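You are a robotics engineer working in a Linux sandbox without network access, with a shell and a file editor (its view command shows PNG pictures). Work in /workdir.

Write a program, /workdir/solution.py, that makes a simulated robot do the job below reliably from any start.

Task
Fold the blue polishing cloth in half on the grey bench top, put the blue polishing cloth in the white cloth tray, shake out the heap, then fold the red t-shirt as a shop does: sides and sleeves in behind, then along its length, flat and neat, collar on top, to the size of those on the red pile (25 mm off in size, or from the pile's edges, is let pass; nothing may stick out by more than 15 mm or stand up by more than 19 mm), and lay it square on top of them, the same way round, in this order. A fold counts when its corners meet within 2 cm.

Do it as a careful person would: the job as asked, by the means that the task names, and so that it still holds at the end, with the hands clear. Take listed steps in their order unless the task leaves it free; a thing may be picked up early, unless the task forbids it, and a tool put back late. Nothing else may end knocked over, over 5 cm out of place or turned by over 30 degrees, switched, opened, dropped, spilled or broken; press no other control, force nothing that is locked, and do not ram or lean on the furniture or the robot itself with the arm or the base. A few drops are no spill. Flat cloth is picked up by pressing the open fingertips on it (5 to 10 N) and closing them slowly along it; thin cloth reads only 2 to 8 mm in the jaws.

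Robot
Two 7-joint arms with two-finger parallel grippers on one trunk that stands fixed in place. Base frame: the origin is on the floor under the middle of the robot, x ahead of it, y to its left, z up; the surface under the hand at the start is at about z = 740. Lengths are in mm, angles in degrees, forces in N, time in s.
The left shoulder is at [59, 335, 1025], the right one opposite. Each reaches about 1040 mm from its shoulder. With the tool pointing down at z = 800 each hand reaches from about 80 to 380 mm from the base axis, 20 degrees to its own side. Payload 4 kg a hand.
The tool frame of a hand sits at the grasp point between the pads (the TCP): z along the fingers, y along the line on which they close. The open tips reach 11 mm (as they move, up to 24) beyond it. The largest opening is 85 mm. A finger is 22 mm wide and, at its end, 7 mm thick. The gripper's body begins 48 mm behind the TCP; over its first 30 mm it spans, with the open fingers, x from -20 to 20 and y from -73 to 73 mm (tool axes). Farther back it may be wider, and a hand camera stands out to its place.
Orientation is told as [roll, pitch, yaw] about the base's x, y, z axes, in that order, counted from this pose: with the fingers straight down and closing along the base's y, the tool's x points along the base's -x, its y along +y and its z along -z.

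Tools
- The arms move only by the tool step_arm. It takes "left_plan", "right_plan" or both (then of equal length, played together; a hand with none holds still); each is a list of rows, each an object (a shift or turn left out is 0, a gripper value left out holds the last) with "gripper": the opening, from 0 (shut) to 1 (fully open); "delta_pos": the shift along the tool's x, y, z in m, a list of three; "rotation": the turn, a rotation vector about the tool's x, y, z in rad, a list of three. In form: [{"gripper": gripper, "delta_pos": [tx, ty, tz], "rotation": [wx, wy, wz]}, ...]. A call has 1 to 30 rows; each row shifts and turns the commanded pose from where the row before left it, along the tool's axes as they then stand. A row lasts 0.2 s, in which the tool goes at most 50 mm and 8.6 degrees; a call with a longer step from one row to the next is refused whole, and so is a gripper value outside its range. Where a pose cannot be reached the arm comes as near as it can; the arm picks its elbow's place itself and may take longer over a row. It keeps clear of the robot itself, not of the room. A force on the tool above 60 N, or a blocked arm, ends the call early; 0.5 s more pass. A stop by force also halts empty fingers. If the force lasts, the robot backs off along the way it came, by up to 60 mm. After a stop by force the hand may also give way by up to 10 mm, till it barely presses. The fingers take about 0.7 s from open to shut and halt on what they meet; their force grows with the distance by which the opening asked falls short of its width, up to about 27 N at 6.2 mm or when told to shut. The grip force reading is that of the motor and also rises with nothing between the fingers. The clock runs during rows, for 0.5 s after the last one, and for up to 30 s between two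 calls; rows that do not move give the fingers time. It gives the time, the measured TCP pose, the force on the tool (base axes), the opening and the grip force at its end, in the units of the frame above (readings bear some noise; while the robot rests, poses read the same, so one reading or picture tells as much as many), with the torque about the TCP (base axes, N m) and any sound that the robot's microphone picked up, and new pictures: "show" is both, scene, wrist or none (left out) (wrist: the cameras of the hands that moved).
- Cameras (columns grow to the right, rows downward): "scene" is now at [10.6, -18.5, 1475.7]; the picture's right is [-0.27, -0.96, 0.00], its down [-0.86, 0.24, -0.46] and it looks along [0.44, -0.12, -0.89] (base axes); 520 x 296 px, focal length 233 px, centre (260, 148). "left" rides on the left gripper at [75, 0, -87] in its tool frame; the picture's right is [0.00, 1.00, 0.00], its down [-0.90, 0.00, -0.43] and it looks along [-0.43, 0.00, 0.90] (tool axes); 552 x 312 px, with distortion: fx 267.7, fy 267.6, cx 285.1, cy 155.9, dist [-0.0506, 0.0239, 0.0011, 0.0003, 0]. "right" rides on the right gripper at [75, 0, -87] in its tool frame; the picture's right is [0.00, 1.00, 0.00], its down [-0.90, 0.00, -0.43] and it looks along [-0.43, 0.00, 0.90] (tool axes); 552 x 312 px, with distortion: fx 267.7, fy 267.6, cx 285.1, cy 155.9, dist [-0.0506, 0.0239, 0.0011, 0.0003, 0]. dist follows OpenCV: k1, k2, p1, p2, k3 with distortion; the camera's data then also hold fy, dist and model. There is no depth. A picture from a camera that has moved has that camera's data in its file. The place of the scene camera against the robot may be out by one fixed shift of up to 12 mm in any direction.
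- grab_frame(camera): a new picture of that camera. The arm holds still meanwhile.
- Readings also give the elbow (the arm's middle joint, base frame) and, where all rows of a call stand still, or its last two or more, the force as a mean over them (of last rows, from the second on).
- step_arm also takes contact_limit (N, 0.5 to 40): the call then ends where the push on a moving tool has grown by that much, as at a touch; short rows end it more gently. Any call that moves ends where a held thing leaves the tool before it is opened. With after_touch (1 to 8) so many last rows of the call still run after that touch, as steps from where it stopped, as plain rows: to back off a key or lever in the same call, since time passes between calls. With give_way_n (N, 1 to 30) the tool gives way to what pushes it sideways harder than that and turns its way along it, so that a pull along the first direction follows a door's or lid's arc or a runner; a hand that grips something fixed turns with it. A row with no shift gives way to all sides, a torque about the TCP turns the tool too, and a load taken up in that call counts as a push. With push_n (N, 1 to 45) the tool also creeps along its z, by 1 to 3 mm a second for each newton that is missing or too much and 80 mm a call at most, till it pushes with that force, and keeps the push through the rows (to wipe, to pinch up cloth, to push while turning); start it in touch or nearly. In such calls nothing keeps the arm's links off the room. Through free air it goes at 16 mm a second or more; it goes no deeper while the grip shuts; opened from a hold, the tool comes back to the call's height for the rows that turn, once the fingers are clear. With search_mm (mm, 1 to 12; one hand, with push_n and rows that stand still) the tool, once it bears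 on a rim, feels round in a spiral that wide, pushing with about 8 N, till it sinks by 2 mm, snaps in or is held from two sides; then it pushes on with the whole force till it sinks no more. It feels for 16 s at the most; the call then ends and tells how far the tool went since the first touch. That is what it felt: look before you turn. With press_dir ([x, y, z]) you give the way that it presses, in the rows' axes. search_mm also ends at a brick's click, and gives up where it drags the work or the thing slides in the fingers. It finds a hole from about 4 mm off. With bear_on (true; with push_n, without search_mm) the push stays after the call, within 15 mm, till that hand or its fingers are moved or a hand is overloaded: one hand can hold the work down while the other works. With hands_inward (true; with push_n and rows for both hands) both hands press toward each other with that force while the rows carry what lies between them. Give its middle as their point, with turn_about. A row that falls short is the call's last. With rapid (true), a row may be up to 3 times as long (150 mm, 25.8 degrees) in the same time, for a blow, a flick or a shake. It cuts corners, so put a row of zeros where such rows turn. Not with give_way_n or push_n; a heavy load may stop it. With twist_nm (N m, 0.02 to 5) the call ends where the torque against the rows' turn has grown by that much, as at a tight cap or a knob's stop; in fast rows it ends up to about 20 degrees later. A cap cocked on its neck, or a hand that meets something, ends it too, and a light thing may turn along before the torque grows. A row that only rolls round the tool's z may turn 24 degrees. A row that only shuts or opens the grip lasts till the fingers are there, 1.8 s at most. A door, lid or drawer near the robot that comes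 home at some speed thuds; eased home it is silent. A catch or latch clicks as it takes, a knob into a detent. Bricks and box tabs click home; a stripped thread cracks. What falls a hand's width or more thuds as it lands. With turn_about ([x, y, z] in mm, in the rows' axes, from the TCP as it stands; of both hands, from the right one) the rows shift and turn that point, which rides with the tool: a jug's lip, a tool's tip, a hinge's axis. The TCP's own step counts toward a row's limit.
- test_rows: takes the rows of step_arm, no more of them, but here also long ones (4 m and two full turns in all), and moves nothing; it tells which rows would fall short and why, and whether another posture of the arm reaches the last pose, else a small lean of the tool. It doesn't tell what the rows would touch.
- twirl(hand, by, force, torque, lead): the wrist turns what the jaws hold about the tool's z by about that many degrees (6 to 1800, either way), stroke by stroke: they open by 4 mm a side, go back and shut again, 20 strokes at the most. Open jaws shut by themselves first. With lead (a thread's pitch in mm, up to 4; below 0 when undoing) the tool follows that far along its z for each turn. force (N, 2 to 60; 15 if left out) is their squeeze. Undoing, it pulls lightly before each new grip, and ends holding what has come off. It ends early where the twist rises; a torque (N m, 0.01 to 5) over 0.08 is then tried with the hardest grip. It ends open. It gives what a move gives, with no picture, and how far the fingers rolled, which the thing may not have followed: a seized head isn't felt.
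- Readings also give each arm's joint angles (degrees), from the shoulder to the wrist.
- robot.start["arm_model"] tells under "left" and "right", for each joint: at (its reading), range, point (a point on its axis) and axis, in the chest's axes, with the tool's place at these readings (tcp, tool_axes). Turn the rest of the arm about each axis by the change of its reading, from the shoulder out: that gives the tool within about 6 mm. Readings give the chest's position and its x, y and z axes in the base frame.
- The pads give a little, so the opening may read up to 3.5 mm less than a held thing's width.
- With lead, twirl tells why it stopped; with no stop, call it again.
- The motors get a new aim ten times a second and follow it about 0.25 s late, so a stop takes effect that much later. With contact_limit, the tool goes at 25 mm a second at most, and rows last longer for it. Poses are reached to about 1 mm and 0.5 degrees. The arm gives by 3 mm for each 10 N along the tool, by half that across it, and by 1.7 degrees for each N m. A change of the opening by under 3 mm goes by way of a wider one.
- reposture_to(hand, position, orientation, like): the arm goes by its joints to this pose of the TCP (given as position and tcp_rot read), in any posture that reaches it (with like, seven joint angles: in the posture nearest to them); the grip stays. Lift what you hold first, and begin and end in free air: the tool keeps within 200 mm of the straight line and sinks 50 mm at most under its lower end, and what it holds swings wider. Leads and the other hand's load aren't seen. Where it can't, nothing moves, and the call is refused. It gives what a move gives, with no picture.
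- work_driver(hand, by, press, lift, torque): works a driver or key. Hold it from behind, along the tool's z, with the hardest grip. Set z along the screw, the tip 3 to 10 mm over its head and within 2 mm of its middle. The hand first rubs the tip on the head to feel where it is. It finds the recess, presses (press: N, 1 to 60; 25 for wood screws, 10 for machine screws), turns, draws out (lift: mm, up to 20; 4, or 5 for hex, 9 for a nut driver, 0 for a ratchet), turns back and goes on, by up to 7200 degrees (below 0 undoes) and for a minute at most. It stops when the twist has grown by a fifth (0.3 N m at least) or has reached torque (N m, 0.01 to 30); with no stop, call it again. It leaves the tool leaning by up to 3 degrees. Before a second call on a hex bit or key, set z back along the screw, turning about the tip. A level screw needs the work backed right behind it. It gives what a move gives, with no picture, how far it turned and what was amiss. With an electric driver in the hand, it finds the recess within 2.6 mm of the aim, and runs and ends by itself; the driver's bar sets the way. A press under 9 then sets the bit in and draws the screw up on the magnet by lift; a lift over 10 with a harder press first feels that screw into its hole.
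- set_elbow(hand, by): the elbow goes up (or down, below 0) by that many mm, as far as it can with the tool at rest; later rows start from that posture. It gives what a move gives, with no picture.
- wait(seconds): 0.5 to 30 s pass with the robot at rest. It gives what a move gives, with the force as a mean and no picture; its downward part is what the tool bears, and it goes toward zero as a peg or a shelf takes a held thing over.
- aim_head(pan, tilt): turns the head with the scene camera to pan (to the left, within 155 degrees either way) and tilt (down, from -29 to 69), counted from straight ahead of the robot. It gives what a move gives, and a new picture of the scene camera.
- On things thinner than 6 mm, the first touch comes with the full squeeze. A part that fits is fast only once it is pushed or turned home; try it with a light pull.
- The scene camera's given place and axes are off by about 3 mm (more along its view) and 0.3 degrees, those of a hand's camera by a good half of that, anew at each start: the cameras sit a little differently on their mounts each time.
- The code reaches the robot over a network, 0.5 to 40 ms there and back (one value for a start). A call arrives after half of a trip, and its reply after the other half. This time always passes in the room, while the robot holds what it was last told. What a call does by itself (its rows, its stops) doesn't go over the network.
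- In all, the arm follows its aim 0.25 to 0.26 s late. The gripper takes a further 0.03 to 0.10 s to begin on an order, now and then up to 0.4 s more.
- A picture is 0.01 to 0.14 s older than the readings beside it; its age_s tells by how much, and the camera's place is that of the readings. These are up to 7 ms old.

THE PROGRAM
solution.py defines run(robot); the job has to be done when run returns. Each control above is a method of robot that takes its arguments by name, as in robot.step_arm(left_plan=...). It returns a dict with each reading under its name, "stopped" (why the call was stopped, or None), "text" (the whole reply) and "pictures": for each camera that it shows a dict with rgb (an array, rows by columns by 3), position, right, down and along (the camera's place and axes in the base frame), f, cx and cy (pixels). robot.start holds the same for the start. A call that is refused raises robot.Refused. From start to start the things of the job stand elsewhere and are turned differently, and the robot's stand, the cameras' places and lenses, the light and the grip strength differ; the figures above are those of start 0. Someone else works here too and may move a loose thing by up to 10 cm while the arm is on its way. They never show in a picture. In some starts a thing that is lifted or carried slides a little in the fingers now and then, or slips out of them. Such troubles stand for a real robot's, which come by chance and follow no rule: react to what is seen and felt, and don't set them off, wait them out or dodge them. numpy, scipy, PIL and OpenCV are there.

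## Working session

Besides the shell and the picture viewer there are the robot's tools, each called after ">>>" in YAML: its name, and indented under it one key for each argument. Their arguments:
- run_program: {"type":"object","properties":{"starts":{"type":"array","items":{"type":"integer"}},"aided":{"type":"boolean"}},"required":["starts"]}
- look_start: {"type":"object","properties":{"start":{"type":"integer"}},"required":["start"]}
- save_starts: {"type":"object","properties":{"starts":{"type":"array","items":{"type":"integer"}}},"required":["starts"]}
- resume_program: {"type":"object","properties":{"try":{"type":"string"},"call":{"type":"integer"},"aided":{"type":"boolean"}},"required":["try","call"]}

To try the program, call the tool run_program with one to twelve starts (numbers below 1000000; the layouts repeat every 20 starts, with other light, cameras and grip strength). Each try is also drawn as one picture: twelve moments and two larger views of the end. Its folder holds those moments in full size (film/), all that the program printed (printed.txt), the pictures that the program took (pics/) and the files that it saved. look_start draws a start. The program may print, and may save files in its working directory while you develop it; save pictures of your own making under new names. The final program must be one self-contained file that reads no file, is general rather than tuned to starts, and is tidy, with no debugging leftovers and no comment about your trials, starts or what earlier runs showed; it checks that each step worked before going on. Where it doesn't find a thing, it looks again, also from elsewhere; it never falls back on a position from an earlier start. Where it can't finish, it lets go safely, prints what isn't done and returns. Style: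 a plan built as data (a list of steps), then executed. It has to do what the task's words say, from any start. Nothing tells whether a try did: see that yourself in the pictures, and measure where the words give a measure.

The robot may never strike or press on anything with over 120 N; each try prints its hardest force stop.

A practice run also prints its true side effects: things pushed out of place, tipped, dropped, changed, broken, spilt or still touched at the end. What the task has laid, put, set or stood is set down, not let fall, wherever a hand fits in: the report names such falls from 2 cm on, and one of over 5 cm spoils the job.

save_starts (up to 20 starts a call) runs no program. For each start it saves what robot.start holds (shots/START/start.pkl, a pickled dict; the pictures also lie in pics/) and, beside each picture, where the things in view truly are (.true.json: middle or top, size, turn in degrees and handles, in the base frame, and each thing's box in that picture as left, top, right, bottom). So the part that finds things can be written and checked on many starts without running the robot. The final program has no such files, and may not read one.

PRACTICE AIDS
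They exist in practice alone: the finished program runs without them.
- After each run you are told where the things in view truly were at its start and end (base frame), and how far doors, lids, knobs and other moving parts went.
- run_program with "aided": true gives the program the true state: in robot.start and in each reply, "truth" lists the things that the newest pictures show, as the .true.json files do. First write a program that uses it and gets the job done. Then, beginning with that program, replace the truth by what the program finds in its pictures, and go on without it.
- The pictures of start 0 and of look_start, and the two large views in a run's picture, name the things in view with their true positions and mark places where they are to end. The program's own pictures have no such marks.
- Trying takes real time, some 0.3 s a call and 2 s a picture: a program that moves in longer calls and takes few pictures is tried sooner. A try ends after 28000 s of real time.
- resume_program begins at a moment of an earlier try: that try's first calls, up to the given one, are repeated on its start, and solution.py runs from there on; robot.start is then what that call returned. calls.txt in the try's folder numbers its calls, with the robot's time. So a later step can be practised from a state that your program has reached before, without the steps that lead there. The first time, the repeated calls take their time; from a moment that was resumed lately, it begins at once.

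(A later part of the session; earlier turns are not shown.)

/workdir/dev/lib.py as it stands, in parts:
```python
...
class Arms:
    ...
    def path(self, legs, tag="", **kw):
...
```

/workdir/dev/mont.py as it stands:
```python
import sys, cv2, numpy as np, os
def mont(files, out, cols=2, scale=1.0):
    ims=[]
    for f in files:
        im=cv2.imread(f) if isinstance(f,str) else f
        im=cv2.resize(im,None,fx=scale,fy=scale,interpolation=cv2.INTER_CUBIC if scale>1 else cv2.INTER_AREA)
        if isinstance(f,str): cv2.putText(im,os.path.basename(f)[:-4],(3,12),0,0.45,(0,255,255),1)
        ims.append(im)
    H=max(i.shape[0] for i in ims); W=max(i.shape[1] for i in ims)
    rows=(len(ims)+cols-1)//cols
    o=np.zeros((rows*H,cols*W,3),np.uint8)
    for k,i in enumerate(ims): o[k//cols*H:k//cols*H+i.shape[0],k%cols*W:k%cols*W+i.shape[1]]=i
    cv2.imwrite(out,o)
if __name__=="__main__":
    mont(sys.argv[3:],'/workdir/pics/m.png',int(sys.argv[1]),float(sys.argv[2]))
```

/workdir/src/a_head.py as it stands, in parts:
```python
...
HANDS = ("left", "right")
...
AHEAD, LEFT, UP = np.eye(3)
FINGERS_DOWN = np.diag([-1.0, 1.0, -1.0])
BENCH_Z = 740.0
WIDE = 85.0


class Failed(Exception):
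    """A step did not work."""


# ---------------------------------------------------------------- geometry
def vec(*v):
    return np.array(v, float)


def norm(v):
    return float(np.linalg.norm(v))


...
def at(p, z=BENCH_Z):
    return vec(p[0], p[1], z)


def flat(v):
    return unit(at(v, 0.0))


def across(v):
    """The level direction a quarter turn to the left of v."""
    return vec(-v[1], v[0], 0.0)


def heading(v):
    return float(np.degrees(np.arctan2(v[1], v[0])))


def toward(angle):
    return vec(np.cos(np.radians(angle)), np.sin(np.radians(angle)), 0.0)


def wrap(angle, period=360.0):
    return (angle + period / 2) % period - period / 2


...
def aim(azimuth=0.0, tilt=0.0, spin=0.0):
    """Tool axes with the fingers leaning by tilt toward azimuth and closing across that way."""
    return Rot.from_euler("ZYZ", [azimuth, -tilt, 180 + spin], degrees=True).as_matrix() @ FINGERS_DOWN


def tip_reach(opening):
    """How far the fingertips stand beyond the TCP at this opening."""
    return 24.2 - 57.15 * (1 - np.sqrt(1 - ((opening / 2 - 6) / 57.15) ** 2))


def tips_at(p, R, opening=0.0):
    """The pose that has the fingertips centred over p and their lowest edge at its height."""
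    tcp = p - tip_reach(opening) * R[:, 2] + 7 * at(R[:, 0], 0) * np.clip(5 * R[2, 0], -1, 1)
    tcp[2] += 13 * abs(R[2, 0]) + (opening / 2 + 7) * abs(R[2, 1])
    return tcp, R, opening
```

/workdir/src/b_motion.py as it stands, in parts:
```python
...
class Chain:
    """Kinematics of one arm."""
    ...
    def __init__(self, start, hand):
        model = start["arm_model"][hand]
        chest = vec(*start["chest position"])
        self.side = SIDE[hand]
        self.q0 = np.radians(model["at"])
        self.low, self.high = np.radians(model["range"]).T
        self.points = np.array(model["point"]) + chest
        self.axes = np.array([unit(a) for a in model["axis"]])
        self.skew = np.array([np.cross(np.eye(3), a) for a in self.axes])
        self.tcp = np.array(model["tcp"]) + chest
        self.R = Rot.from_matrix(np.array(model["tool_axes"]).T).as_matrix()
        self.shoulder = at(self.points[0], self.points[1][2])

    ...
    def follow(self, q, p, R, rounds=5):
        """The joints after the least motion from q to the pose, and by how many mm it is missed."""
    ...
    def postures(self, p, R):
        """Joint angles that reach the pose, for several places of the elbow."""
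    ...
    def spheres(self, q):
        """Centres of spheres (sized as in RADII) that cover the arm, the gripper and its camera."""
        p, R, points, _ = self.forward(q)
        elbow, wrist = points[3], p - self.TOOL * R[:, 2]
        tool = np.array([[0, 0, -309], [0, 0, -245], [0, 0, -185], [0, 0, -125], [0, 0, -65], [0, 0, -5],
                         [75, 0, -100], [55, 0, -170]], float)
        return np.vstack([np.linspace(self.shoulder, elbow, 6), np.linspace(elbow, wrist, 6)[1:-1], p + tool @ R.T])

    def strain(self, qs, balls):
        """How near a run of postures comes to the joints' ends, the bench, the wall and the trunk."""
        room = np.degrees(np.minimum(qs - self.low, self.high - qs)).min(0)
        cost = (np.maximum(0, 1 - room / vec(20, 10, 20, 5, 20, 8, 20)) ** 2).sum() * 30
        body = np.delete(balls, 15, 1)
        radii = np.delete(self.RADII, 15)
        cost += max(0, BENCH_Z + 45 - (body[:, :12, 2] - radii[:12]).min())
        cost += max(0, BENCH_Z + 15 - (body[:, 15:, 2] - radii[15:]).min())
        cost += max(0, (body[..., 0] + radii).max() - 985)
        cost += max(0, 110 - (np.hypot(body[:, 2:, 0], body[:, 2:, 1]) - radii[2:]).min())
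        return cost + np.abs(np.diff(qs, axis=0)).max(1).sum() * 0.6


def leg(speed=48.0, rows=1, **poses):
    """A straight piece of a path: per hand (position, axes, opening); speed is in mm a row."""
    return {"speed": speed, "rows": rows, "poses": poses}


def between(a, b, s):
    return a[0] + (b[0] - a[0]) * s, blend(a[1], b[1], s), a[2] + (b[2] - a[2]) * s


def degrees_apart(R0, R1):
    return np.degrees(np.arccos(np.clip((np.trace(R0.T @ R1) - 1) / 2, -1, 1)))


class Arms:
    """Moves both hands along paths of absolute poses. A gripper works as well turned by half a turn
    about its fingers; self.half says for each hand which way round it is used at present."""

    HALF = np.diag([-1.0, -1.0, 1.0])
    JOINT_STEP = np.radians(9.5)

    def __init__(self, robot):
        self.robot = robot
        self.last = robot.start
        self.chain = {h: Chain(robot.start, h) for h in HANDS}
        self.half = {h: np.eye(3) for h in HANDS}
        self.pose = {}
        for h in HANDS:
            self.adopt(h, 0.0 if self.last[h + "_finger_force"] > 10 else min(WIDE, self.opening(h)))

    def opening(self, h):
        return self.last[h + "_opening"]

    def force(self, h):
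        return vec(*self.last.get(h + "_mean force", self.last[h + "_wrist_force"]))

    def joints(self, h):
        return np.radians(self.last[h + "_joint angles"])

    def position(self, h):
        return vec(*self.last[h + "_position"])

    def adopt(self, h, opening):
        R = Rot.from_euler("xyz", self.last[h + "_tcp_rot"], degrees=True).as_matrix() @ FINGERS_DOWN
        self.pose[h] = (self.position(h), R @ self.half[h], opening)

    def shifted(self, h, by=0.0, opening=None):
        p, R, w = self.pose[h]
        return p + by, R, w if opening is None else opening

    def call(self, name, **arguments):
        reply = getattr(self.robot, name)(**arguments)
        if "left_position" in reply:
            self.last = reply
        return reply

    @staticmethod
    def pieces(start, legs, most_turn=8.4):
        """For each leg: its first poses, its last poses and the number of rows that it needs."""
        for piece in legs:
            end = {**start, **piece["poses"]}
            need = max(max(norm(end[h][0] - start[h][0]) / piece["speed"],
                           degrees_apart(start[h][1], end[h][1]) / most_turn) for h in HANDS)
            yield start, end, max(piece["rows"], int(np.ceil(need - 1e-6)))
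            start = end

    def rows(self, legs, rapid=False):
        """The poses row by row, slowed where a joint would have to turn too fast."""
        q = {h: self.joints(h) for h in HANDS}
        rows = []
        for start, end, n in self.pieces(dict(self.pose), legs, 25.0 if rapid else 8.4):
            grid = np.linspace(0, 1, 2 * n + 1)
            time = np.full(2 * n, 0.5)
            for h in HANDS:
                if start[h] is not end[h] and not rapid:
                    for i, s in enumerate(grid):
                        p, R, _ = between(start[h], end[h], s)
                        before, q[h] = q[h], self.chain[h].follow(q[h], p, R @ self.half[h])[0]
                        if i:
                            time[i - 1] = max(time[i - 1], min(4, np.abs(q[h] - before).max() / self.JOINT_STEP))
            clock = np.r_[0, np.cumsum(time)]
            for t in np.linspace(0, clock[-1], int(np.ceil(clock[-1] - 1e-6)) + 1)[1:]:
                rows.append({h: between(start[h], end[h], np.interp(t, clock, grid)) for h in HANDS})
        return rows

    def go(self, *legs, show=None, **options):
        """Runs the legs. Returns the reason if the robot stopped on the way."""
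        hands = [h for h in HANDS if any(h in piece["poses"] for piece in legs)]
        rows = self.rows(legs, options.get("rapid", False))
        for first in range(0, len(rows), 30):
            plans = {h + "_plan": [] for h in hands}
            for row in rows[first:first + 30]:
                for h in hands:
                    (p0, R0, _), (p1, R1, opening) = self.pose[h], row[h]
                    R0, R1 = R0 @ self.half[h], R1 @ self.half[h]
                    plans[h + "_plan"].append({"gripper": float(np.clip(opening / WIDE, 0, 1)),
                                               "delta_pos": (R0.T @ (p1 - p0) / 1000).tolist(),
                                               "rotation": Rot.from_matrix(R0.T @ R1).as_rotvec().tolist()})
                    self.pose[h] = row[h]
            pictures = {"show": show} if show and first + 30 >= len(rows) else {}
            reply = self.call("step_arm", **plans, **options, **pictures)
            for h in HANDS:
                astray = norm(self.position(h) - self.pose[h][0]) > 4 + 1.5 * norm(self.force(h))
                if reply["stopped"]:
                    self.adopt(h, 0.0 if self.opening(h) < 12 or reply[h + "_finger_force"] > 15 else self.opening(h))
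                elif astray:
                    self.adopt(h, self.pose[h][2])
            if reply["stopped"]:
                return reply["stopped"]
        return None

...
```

View /workdir/pics/m.png

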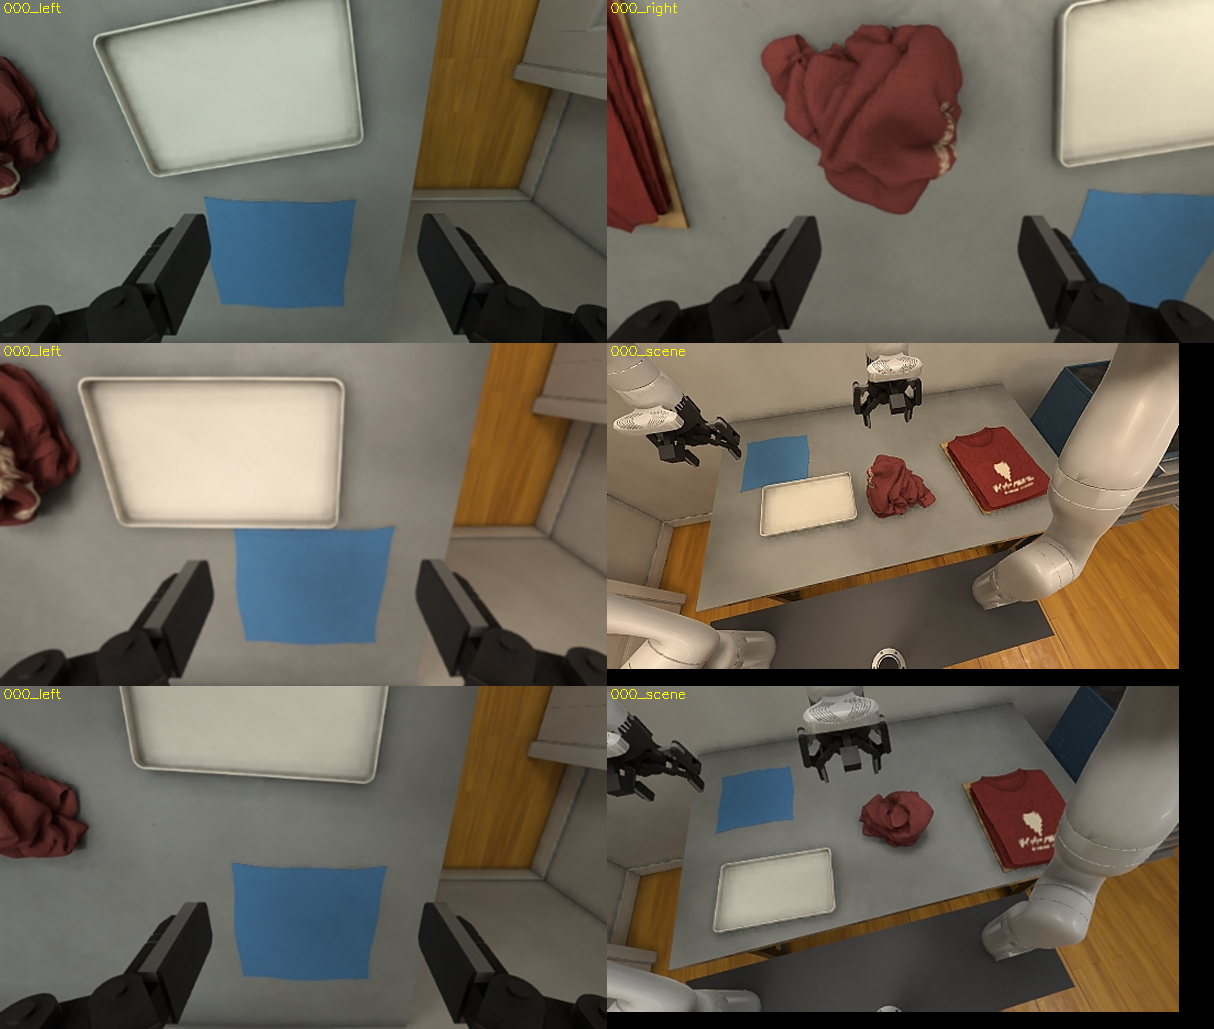

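```bash
cd /workdir && python - <<'E'
s=open('src/a_head.py').read()
s=s.replace('''BENCH_Z = 740.0
WIDE = 85.0
''','''WIDE = 85.0

# The fixed furniture, in mm in the base frame.
BENCH_Z = 740.0
BENCH_NEAR, BENCH_FAR, BENCH_RIGHT, BENCH_LEFT = 208.0, 988.0, -830.0, 500.0
SHELF_X, SHELF_Z = 820.0, 1320.0
''')
open('src/a_head.py','w').write(s)
s=open('src/b_motion.py').read()
s=s.replace('''the bench, the wall and the trunk."""''','''the furniture and the trunk."""''')
s=s.replace('''        cost += max(0, (body[..., 0] + radii).max() - 985)
''','''        cost += max(0, (body[..., 0] + radii).max() - BENCH_FAR)
        cost += max(0, np.minimum(body[..., 0] + radii - SHELF_X + 20, body[..., 2] + radii - SHELF_Z).max())
''')
a=s.index('class Arms:')
s=s[:a]+'''class Arms:
    """Moves both hands along paths of absolute poses. A gripper works as well turned by half a turn
    about its fingers; self.half says for each hand which way round it is used at present."""

    HALVES = (np.eye(3), np.diag([-1.0, -1.0, 1.0]))
    JOINT_STEP = np.radians(9.5)

    def __init__(self, robot):
        self.robot = robot
        self.last = robot.start
        self.chain = {h: Chain(robot.start, h) for h in HANDS}
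        self.half = {h: np.eye(3) for h in HANDS}
        self.pose = {}
        for h in HANDS:
            self.adopt(h)

    def opening(self, h):
        return self.last[h + "_opening"]

    def force(self, h):
        return vec(*self.last.get(h + "_mean force", self.last[h + "_wrist_force"]))

    def joints(self, h):
        return np.radians(self.last[h + "_joint angles"])

    def position(self, h):
        return vec(*self.last[h + "_position"])

    def axes(self, h):
        return Rot.from_euler("xyz", self.last[h + "_tcp_rot"], degrees=True).as_matrix() @ FINGERS_DOWN

    def tips(self, h):
        p, R, opening = self.pose[h]
        return p - tips_at(vec(0, 0, 0), R, opening)[0]

    def holds(self, h):
        return self.pose[h][2] == 0 and self.opening(h) > 0.8

    def adopt(self, h, opening=None):
        """Takes the measured pose as the commanded one, as the robot does after a stop."""
        if opening is None:
            shut = self.opening(h) < 12 or self.last[h + "_finger_force"] > 15
            opening = 0.0 if shut else min(WIDE, self.opening(h))
        self.pose[h] = (self.position(h), self.axes(h) @ self.half[h], opening)

    def shifted(self, h, by=0.0, opening=None):
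        p, R, w = self.pose[h]
        return p + by, R, w if opening is None else opening

    def reaching(self, h, p, azimuth=None, tilt=0.0, point=(0, 0, 24)):
        """Tool axes that lean along azimuth, as nearly by tilt as lets that point of the tool reach p."""
        shoulder = self.chain[h].shoulder
        azimuth = heading(p - shoulder) if azimuth is None else azimuth

        def cost(t):
            wrist = p - aim(azimuth, t) @ (vec(*point) + Chain.TOOL * UP)
            d = norm(wrist - shoulder)
            return abs(t - tilt) + max(0, 0.7 * (d - 685), 5 * (d - 712), 5 * (285 - d), 5 * (190 - norm(wrist[:2])))

        return aim(azimuth, min(tilt + np.arange(-70, 71), key=cost))

    def call(self, name, **arguments):
        reply = getattr(self.robot, name)(**arguments)
        if "left_position" in reply:
            self.last = reply
        return reply

'''+s[s.index('    @staticmethod\n    def pieces'):]
a=s.index('    def go(self')
s=s[:a]+'''    def go(self, *legs, **options):
        """Runs the legs. Returns the reason if the robot stopped on the way."""
        hands = [h for h in HANDS if any(h in piece["poses"] for piece in legs)]
        rows = self.rows(legs, options.get("rapid", False))
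        for first in range(0, len(rows), 30):
            plans = {h + "_plan": [] for h in hands}
            for row in rows[first:first + 30]:
                for h in hands:
                    (p0, R0, _), (p1, R1, opening) = self.pose[h], row[h]
                    R0, R1 = R0 @ self.half[h], R1 @ self.half[h]
                    plans[h + "_plan"].append({"gripper": float(np.clip(opening / WIDE, 0, 1)),
                                               "delta_pos": (R0.T @ (p1 - p0) / 1000).tolist(),
                                               "rotation": Rot.from_matrix(R0.T @ R1).as_rotvec().tolist()})
                    self.pose[h] = row[h]
            stopped = self.call("step_arm", **plans, **options)["stopped"]
            for h in HANDS:
                if stopped:
                    self.adopt(h)
                elif norm(self.position(h) - self.pose[h][0]) > 4 + 1.5 * norm(self.force(h)):
                    self.adopt(h, self.pose[h][2])
            if stopped:
                return stopped
        return None

    def move(self, *legs, **options):
        """Runs legs on which nothing should stop the robot."""
        stopped = self.go(*legs, **options)
        if stopped:
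            raise Failed(f"the robot stopped ({stopped})")

    def options(self, h, legs, halves):
        """Ways for one arm to run the legs, as (cost, half turn, posture to begin in, spheres)."""
        chain, now = self.chain[h], self.joints(h)
        first = {**self.pose, **legs[0]["poses"]}
        coarse = [{**piece, "speed": 70.0, "rows": 1} for piece in legs[1:]]
        rest = [between(a[h], b[h], s) for a, b, n in self.pieces(first, coarse, 14.0)
                for s in np.linspace(0, 1, n + 1)[1:]]

        def trace(q, poses, half):
            qs, worst = [q], 0.0
            for p, R, _ in poses:
                if worst < 40:
                    q, miss = chain.follow(q, p, R @ half)
                    worst = max(worst, miss)
                qs.append(q)
            return qs, worst

        def option(half, q):
            if q is None:
                here = (self.pose[h][0], self.pose[h][1] @ self.half[h] @ half, 0.0)
                qs, miss = trace(now, [between(here, first[h], s) for s in np.linspace(0, 1, 13)[1:]] + rest, half)
            else:
                qs, miss = trace(q, rest, half)
                qs = list(np.linspace(now, q, 13))[:-1] + qs
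            balls = np.array([chain.spheres(x) for x in qs[1:]])
            cost = chain.strain(np.array(qs), balls) + 5 * max(0, miss - 2) + (0 if q is None else 4)
            return cost, half, q, balls

        if h not in legs[0]["poses"]:
            return [option(self.half[h], None)]
        found = [option(half, q) for half in halves for q in [None] + chain.postures(first[h][0], first[h][1] @ half)]
        return sorted(found, key=lambda way: way[0])[:12]

    def choose(self, legs, halves=HALVES):
        """The cost of the best pair of ways for both arms, and that pair."""
        best = None
        for pair in itertools.product(*(self.options(h, legs, halves) for h in HANDS)):
            gaps = np.linalg.norm(pair[0][3][:, :, None] - pair[1][3][:, None], axis=-1)
            gap = (gaps - Chain.RADII[:, None] - Chain.RADII).min()
            cost = pair[0][0] + pair[1][0] + 30 * max(0, 1 - gap / 50) ** 2
            if best is None or cost < best[0]:
                best = cost, dict(zip(HANDS, pair))
        return best

    def begin(self, legs, halves=HALVES):
        """Runs the first leg, through free air, into postures from which all the others can follow."""
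        cost, ways = self.choose(legs, halves)
        first = legs[0]["poses"]
        for h in first:
            p, R, opening = self.pose[h]
            self.pose[h], self.half[h] = (p, R @ self.half[h] @ ways[h][1], opening), ways[h][1]
        direct = {h: first[h] for h in first if ways[h][2] is None}
        waiting = [h for h in first if h not in direct and not self.reposture(h, first[h], ways[h][2])]
        if direct:
            self.go(leg(**direct))
        for h in waiting:
            self.reposture(h, first[h], ways[h][2])
        if len(direct) < len(first) or not self.arrived(first, 4):
            self.go(legs[0])
        if not self.arrived(first, 15):
            raise Failed("a hand cannot get to its place")
        return cost

    def arrived(self, poses, within):
        return all(norm(self.position(h) - p) < within and degrees_apart(self.axes(h) @ self.half[h], R) < within / 2
                   for h, (p, R, _) in poses.items())

    def reposture(self, h, pose, q):
        angles = Rot.from_matrix(pose[1] @ self.half[h] @ FINGERS_DOWN).as_euler("xyz", degrees=True)
        try:
            self.call("reposture_to", hand=h, position=pose[0].tolist(), orientation=angles.tolist(),
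                      like=np.degrees(q).tolist())
        except self.robot.Refused:
            return False
        self.adopt(h, self.pose[h][2])
        return True
'''
open('src/b_motion.py','w').write(s)
E
cat > src/c_vision.py <<'E'


# ---------------------------------------------------------------- seeing

CELL = 2.0
GRID = np.stack(np.meshgrid(np.arange(BENCH_NEAR - 60, BENCH_FAR + 40, CELL),
                            np.arange(BENCH_RIGHT, BENCH_LEFT + 40, CELL), [0.0], indexing="ij"), -1)[:, :, 0]
ON_BENCH = (GRID[..., 0] > BENCH_NEAR) & (GRID[..., 0] < BENCH_FAR) & (GRID[..., 1] < BENCH_LEFT)


def disc(radius):
    size = 2 * int(radius / CELL) + 1
    return cv2.getStructuringElement(cv2.MORPH_ELLIPSE, (size, size))


def opened(mask, radius):
    return cv2.morphologyEx(mask.astype(np.uint8), cv2.MORPH_OPEN, disc(radius)) > 0


def closed(mask, radius):
    return cv2.morphologyEx(mask.astype(np.uint8), cv2.MORPH_CLOSE, disc(radius)) > 0


def sample(field, points):
    """The values of a map of the bench at these points."""
    index = (np.asarray(points)[..., :2] - GRID[0, 0, :2]) / CELL
    return ndimage.map_coordinates(field, np.moveaxis(index, -1, 0), output=float, order=1, mode="nearest")


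class Picture:
    """A camera picture with its colours told against the bench's grey and the robot masked out."""

    def __init__(self, data, arms, camera):
        self.position = vec(*data["position"])
        self.axes = np.array([data["right"], data["down"], data["along"]], float)
        self.focal = vec(data["f"], data.get("fy") or data["f"])
        self.centre = vec(data["cx"], data["cy"])
        self.dist = np.zeros(5) if data.get("dist") is None else vec(*data["dist"])
        self.trust = 1.0 if camera in HANDS else 0.1
        rgb = np.asarray(data["rgb"], np.float32)
        self.clear = self.unhidden(rgb.shape[:2], arms, camera)
        pixels = self.project(GRID[::5, ::5] + BENCH_Z * UP)
        colours = self.warp(rgb, pixels)[(self.warp(self.clear, pixels) > 0) & ON_BENCH[::5, ::5]]
        greys = colours[colours.min(1) > np.maximum(50, 0.68 * colours.max(1))]
        self.colour = rgb / (np.median(greys, 0) if len(greys) > 10 else np.float32([128, 128, 118]))

    def project(self, points):
        local = (points - self.position) @ self.axes.T
        x, y = np.moveaxis(local[..., :2] / np.maximum(local[..., 2:], 1.0), -1, 0)
        k1, k2, p1, p2, k3 = self.dist
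        r2 = np.minimum(x * x + y * y, 3.0)
        k = 1 + r2 * (k1 + r2 * (k2 + r2 * k3)) + 2 * p1 * np.clip(y, -2, 2) + 2 * p2 * np.clip(x, -2, 2)
        pixels = np.stack([x * k + p2 * r2, y * k + p1 * r2], -1) * self.focal + self.centre
        return np.clip(pixels, -9999, 9999).astype(np.float32)

    @staticmethod
    def warp(image, pixels):
        return cv2.remap(image, pixels, None, cv2.INTER_LINEAR)

    def unhidden(self, size, arms, camera):
        """Per pixel 0 where the robot may be in the way, rising to 1 away from it and from the border."""
        free = np.pad(np.ones((size[0] - 2, size[1] - 2), np.uint8), 1)
        for h in HANDS:
            half = min(WIDE, arms.opening(h)) / 2
            for side in (1, -1):
                finger = [(x * across_x, side * y, z) for across_x in (1, -1) for x, y, z in (
                    (13, half - 3, tip_reach(2 * half) + 2), (13, half + 10, tip_reach(2 * half) + 2),
                    (15, half - 3, -30), (20, half + 34, -32), (24, 76, -75), (24, half - 3, -75))]
                points = arms.position(h) + np.array(finger) @ arms.axes(h).T
                if ((points - self.position) @ self.axes[2]).min() > 5:
                    hull = cv2.convexHull(self.project(points).astype(np.int32))
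                    cv2.fillConvexPoly(free, hull, 0)
                    cv2.polylines(free, [hull], True, 0, 2 if h == camera else 8)
            for p, radius in zip(arms.chain[h].spheres(arms.joints(h)), Chain.RADII[:10 if h == camera else None]):
                depth = (p - self.position) @ self.axes[2]
                if depth > max(radius, 0.4 * norm(p - self.position)):
                    reach = self.focal[0] * (radius + 22) * norm(p - self.position) / depth ** 2
                    cv2.circle(free, self.project(p).astype(int).tolist(), int(reach), 0, -1)
        return np.minimum(cv2.distanceTransform(free, cv2.DIST_L2, 3) / 8, 1) ** 2


class TopView:
    """Pictures joined into one map of the level at height z; the sharpest view of a place counts most."""

    def __init__(self, pictures, z):
        self.z = z
        points = GRID + z * UP
        total, weight = np.full(GRID.shape, 1e-14), np.full(GRID.shape[:2], 1e-14)
        for picture in pictures:
            pixels = picture.project(points)
            sharpness = picture.focal[0] * (picture.position[2] - z) / ((points - picture.position) ** 2).sum(-1)
            w = picture.trust * picture.warp(picture.clear, pixels) * sharpness ** 6
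            total += w[..., None] * picture.warp(picture.colour, pixels)
            weight += w
        self.seen = weight > 1e-12
        self.colour = total / weight[..., None]
        r, g, b = np.moveaxis(self.colour, -1, 0)
        self.red = (r - g - np.maximum(0, g - b)) / (r + g + 0.1) > 0.15
        self.blue = (b - r) / (b + r + 0.1) > 0.17
        self.light = self.colour.min(-1)

    def patches(self, mask, least_area):
        """The connected parts of a mask, largest first."""
        labels, _ = ndimage.label(opened(mask, 2))
        sizes = np.bincount(labels.ravel())[1:] * CELL ** 2
        return [Patch(labels == i + 1, self.z) for i in np.argsort(-sizes) if sizes[i] >= least_area]


class Patch:
    """A connected region of a top view, with its holes filled."""

    def __init__(self, mask, z):
        self.solid = mask
        self.mask = ndimage.binary_fill_holes(mask)
        self.cells = GRID[self.mask] + z * UP
        self.centre = self.cells.mean(0)
        self.area = len(self.cells) * CELL ** 2
        contour = max(cv2.findContours(self.mask.astype(np.uint8), cv2.RETR_EXTERNAL, cv2.CHAIN_APPROX_NONE)[0], key=len)
        self.edge = GRID[contour[:, 0, 1], contour[:, 0, 0]] + z * UP

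    def farthest_from(self, p):
        return self.edge[np.argmax(np.linalg.norm((self.edge - p)[:, :2], axis=1))]

    def farthest_along(self, way):
        return self.edge[np.argmax(self.edge @ way)]

    def inside(self, tip, depth):
        """The point that far in from a tip of the outline."""
        near = self.cells[np.linalg.norm(self.cells - tip, axis=1) < 50]
        return tip + depth * flat(near.mean(0) - tip)

    def box(self, way=AHEAD):
        """The rectangle along which most of the outline runs, its length taken on the axis nearest to way."""
        centre, _, angle = cv2.minAreaRect(self.edge[:, :2].astype(np.float32))
        way = toward(heading(way) + wrap(angle - heading(way), 90))
        first = Box(at(centre, self.centre[2]), way, np.ptp(self.edge @ way), np.ptp(self.edge @ across(way)))
        fit = optimize.least_squares(lambda v: first.changed(*v).outside(self.edge), np.zeros(5),
                                     loss="soft_l1", f_scale=2.0)
        return first.changed(*fit.x).changed(0, 0, 0, CELL, CELL)


class Box:
    """A level rectangle: its length runs along way, its width across it."""

    def __init__(self, centre, way, length, width):
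        self.centre, self.way, self.length, self.width = centre, way, length, width

    def changed(self, x, y, angle, longer, wider):
        return Box(self.centre + vec(x, y, 0), toward(heading(self.way) + angle), self.length + longer, self.width + wider)

    def point(self, along, left):
        return self.centre + along * self.way + left * across(self.way)

    def local(self, points):
        return (points - self.centre) @ np.c_[self.way, across(self.way)]

    def outside(self, points):
        """How far points lie beyond the rectangle; below 0 inside it."""
        return (np.abs(self.local(points)) - vec(self.length, self.width) / 2).max(-1)
E
cat > dev/dv.py <<'E'
import json, glob, sys, pickle, os
sys.path.insert(0,'/workdir/dev')
for _f in sorted(glob.glob('/workdir/src/*.py')): exec(compile(open(_f).read(),_f,'exec'))
np.set_printoptions(precision=1, suppress=True, linewidth=200)
from mont import mont
def show(ims,cols=2,scale=1): mont([i[...,::-1] if not isinstance(i,str) else i for i in ims],'/workdir/pics/m.png',cols,scale)
class R0:
    def __init__(s,n): s.start=pickle.load(open(f'/workdir/shots/{n}/start.pkl','rb'))
def img(c): return np.ascontiguousarray(np.clip(c*128,0,255).astype(np.uint8)[::-1,::-1])
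E
cat > dev/t4.py <<'E'
from dv import *
import time
ims=[]
for n in (3,13):
    r=R0(n); a=Arms(r); t=time.time()
    P=[Picture(d,a,c) for c,d in r.start['pictures'].items()]
    t1=time.time(); v=TopView(P,742); print(t1-t,time.time()-t1)
    im=img(v.colour); 
    for m,c in ((v.red,(255,255,0)),(v.blue,(0,255,0)),(v.light>1.3,(255,0,255))):
        for p in v.patches(m,3000):
            cv2.drawContours(im,cv2.findContours(p.mask[::-1,::-1].astype(np.uint8),0,1)[0],-1,c,1)
            b=p.box(); print(c,b.centre,heading(b.way),b.length,b.width)
    ims.append(im)
    p=P[0 if n==3 else 1]; ims.append((np.clip(p.colour*128,0,255)*(0.5+0.5*(p.clear[...,None]>0))+np.array([0,60,0])*(p.clear[...,None]==0)).astype(np.uint8))
show(ims,2,0.9)
E
cd dev && python t4.py
```

```text
0.022249698638916016 0.15972566604614258
(255, 255, 0) [ 500.1 -535.9  742. ] -28.558052776162267 383.94574534210324 145.1668746411018
(255, 255, 0) [ 492.1 -153.9  742. ] 4.778207920998534 235.09432394402276 212.55078966470444
(0, 255, 0) [718. 285. 742.] -1.843793048583557 248.45660615986287 252.09271228872012
(255, 0, 255) [417.7 246.2 742. ] 9.985368410086586 187.0878905370353 305.4490076775474
0.017229795455932617 0.13606667518615723
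(255, 255, 0) [ 523.  -563.8  742. ] 5.34677695284371 311.45483154173365 293.18456022875324
(255, 255, 0) [ 484.5 -151.2  742. ] 4.542769766758077 226.690271325259 218.5724760620168
(0, 255, 0) [722.4 286.4 742. ] -1.5185852122788162 247.58428282114022 248.95921271850506
(255, 0, 255) [487.8 170.1 742. ] -0.3657221814916561 184.88096148839062 300.70778926721005
```

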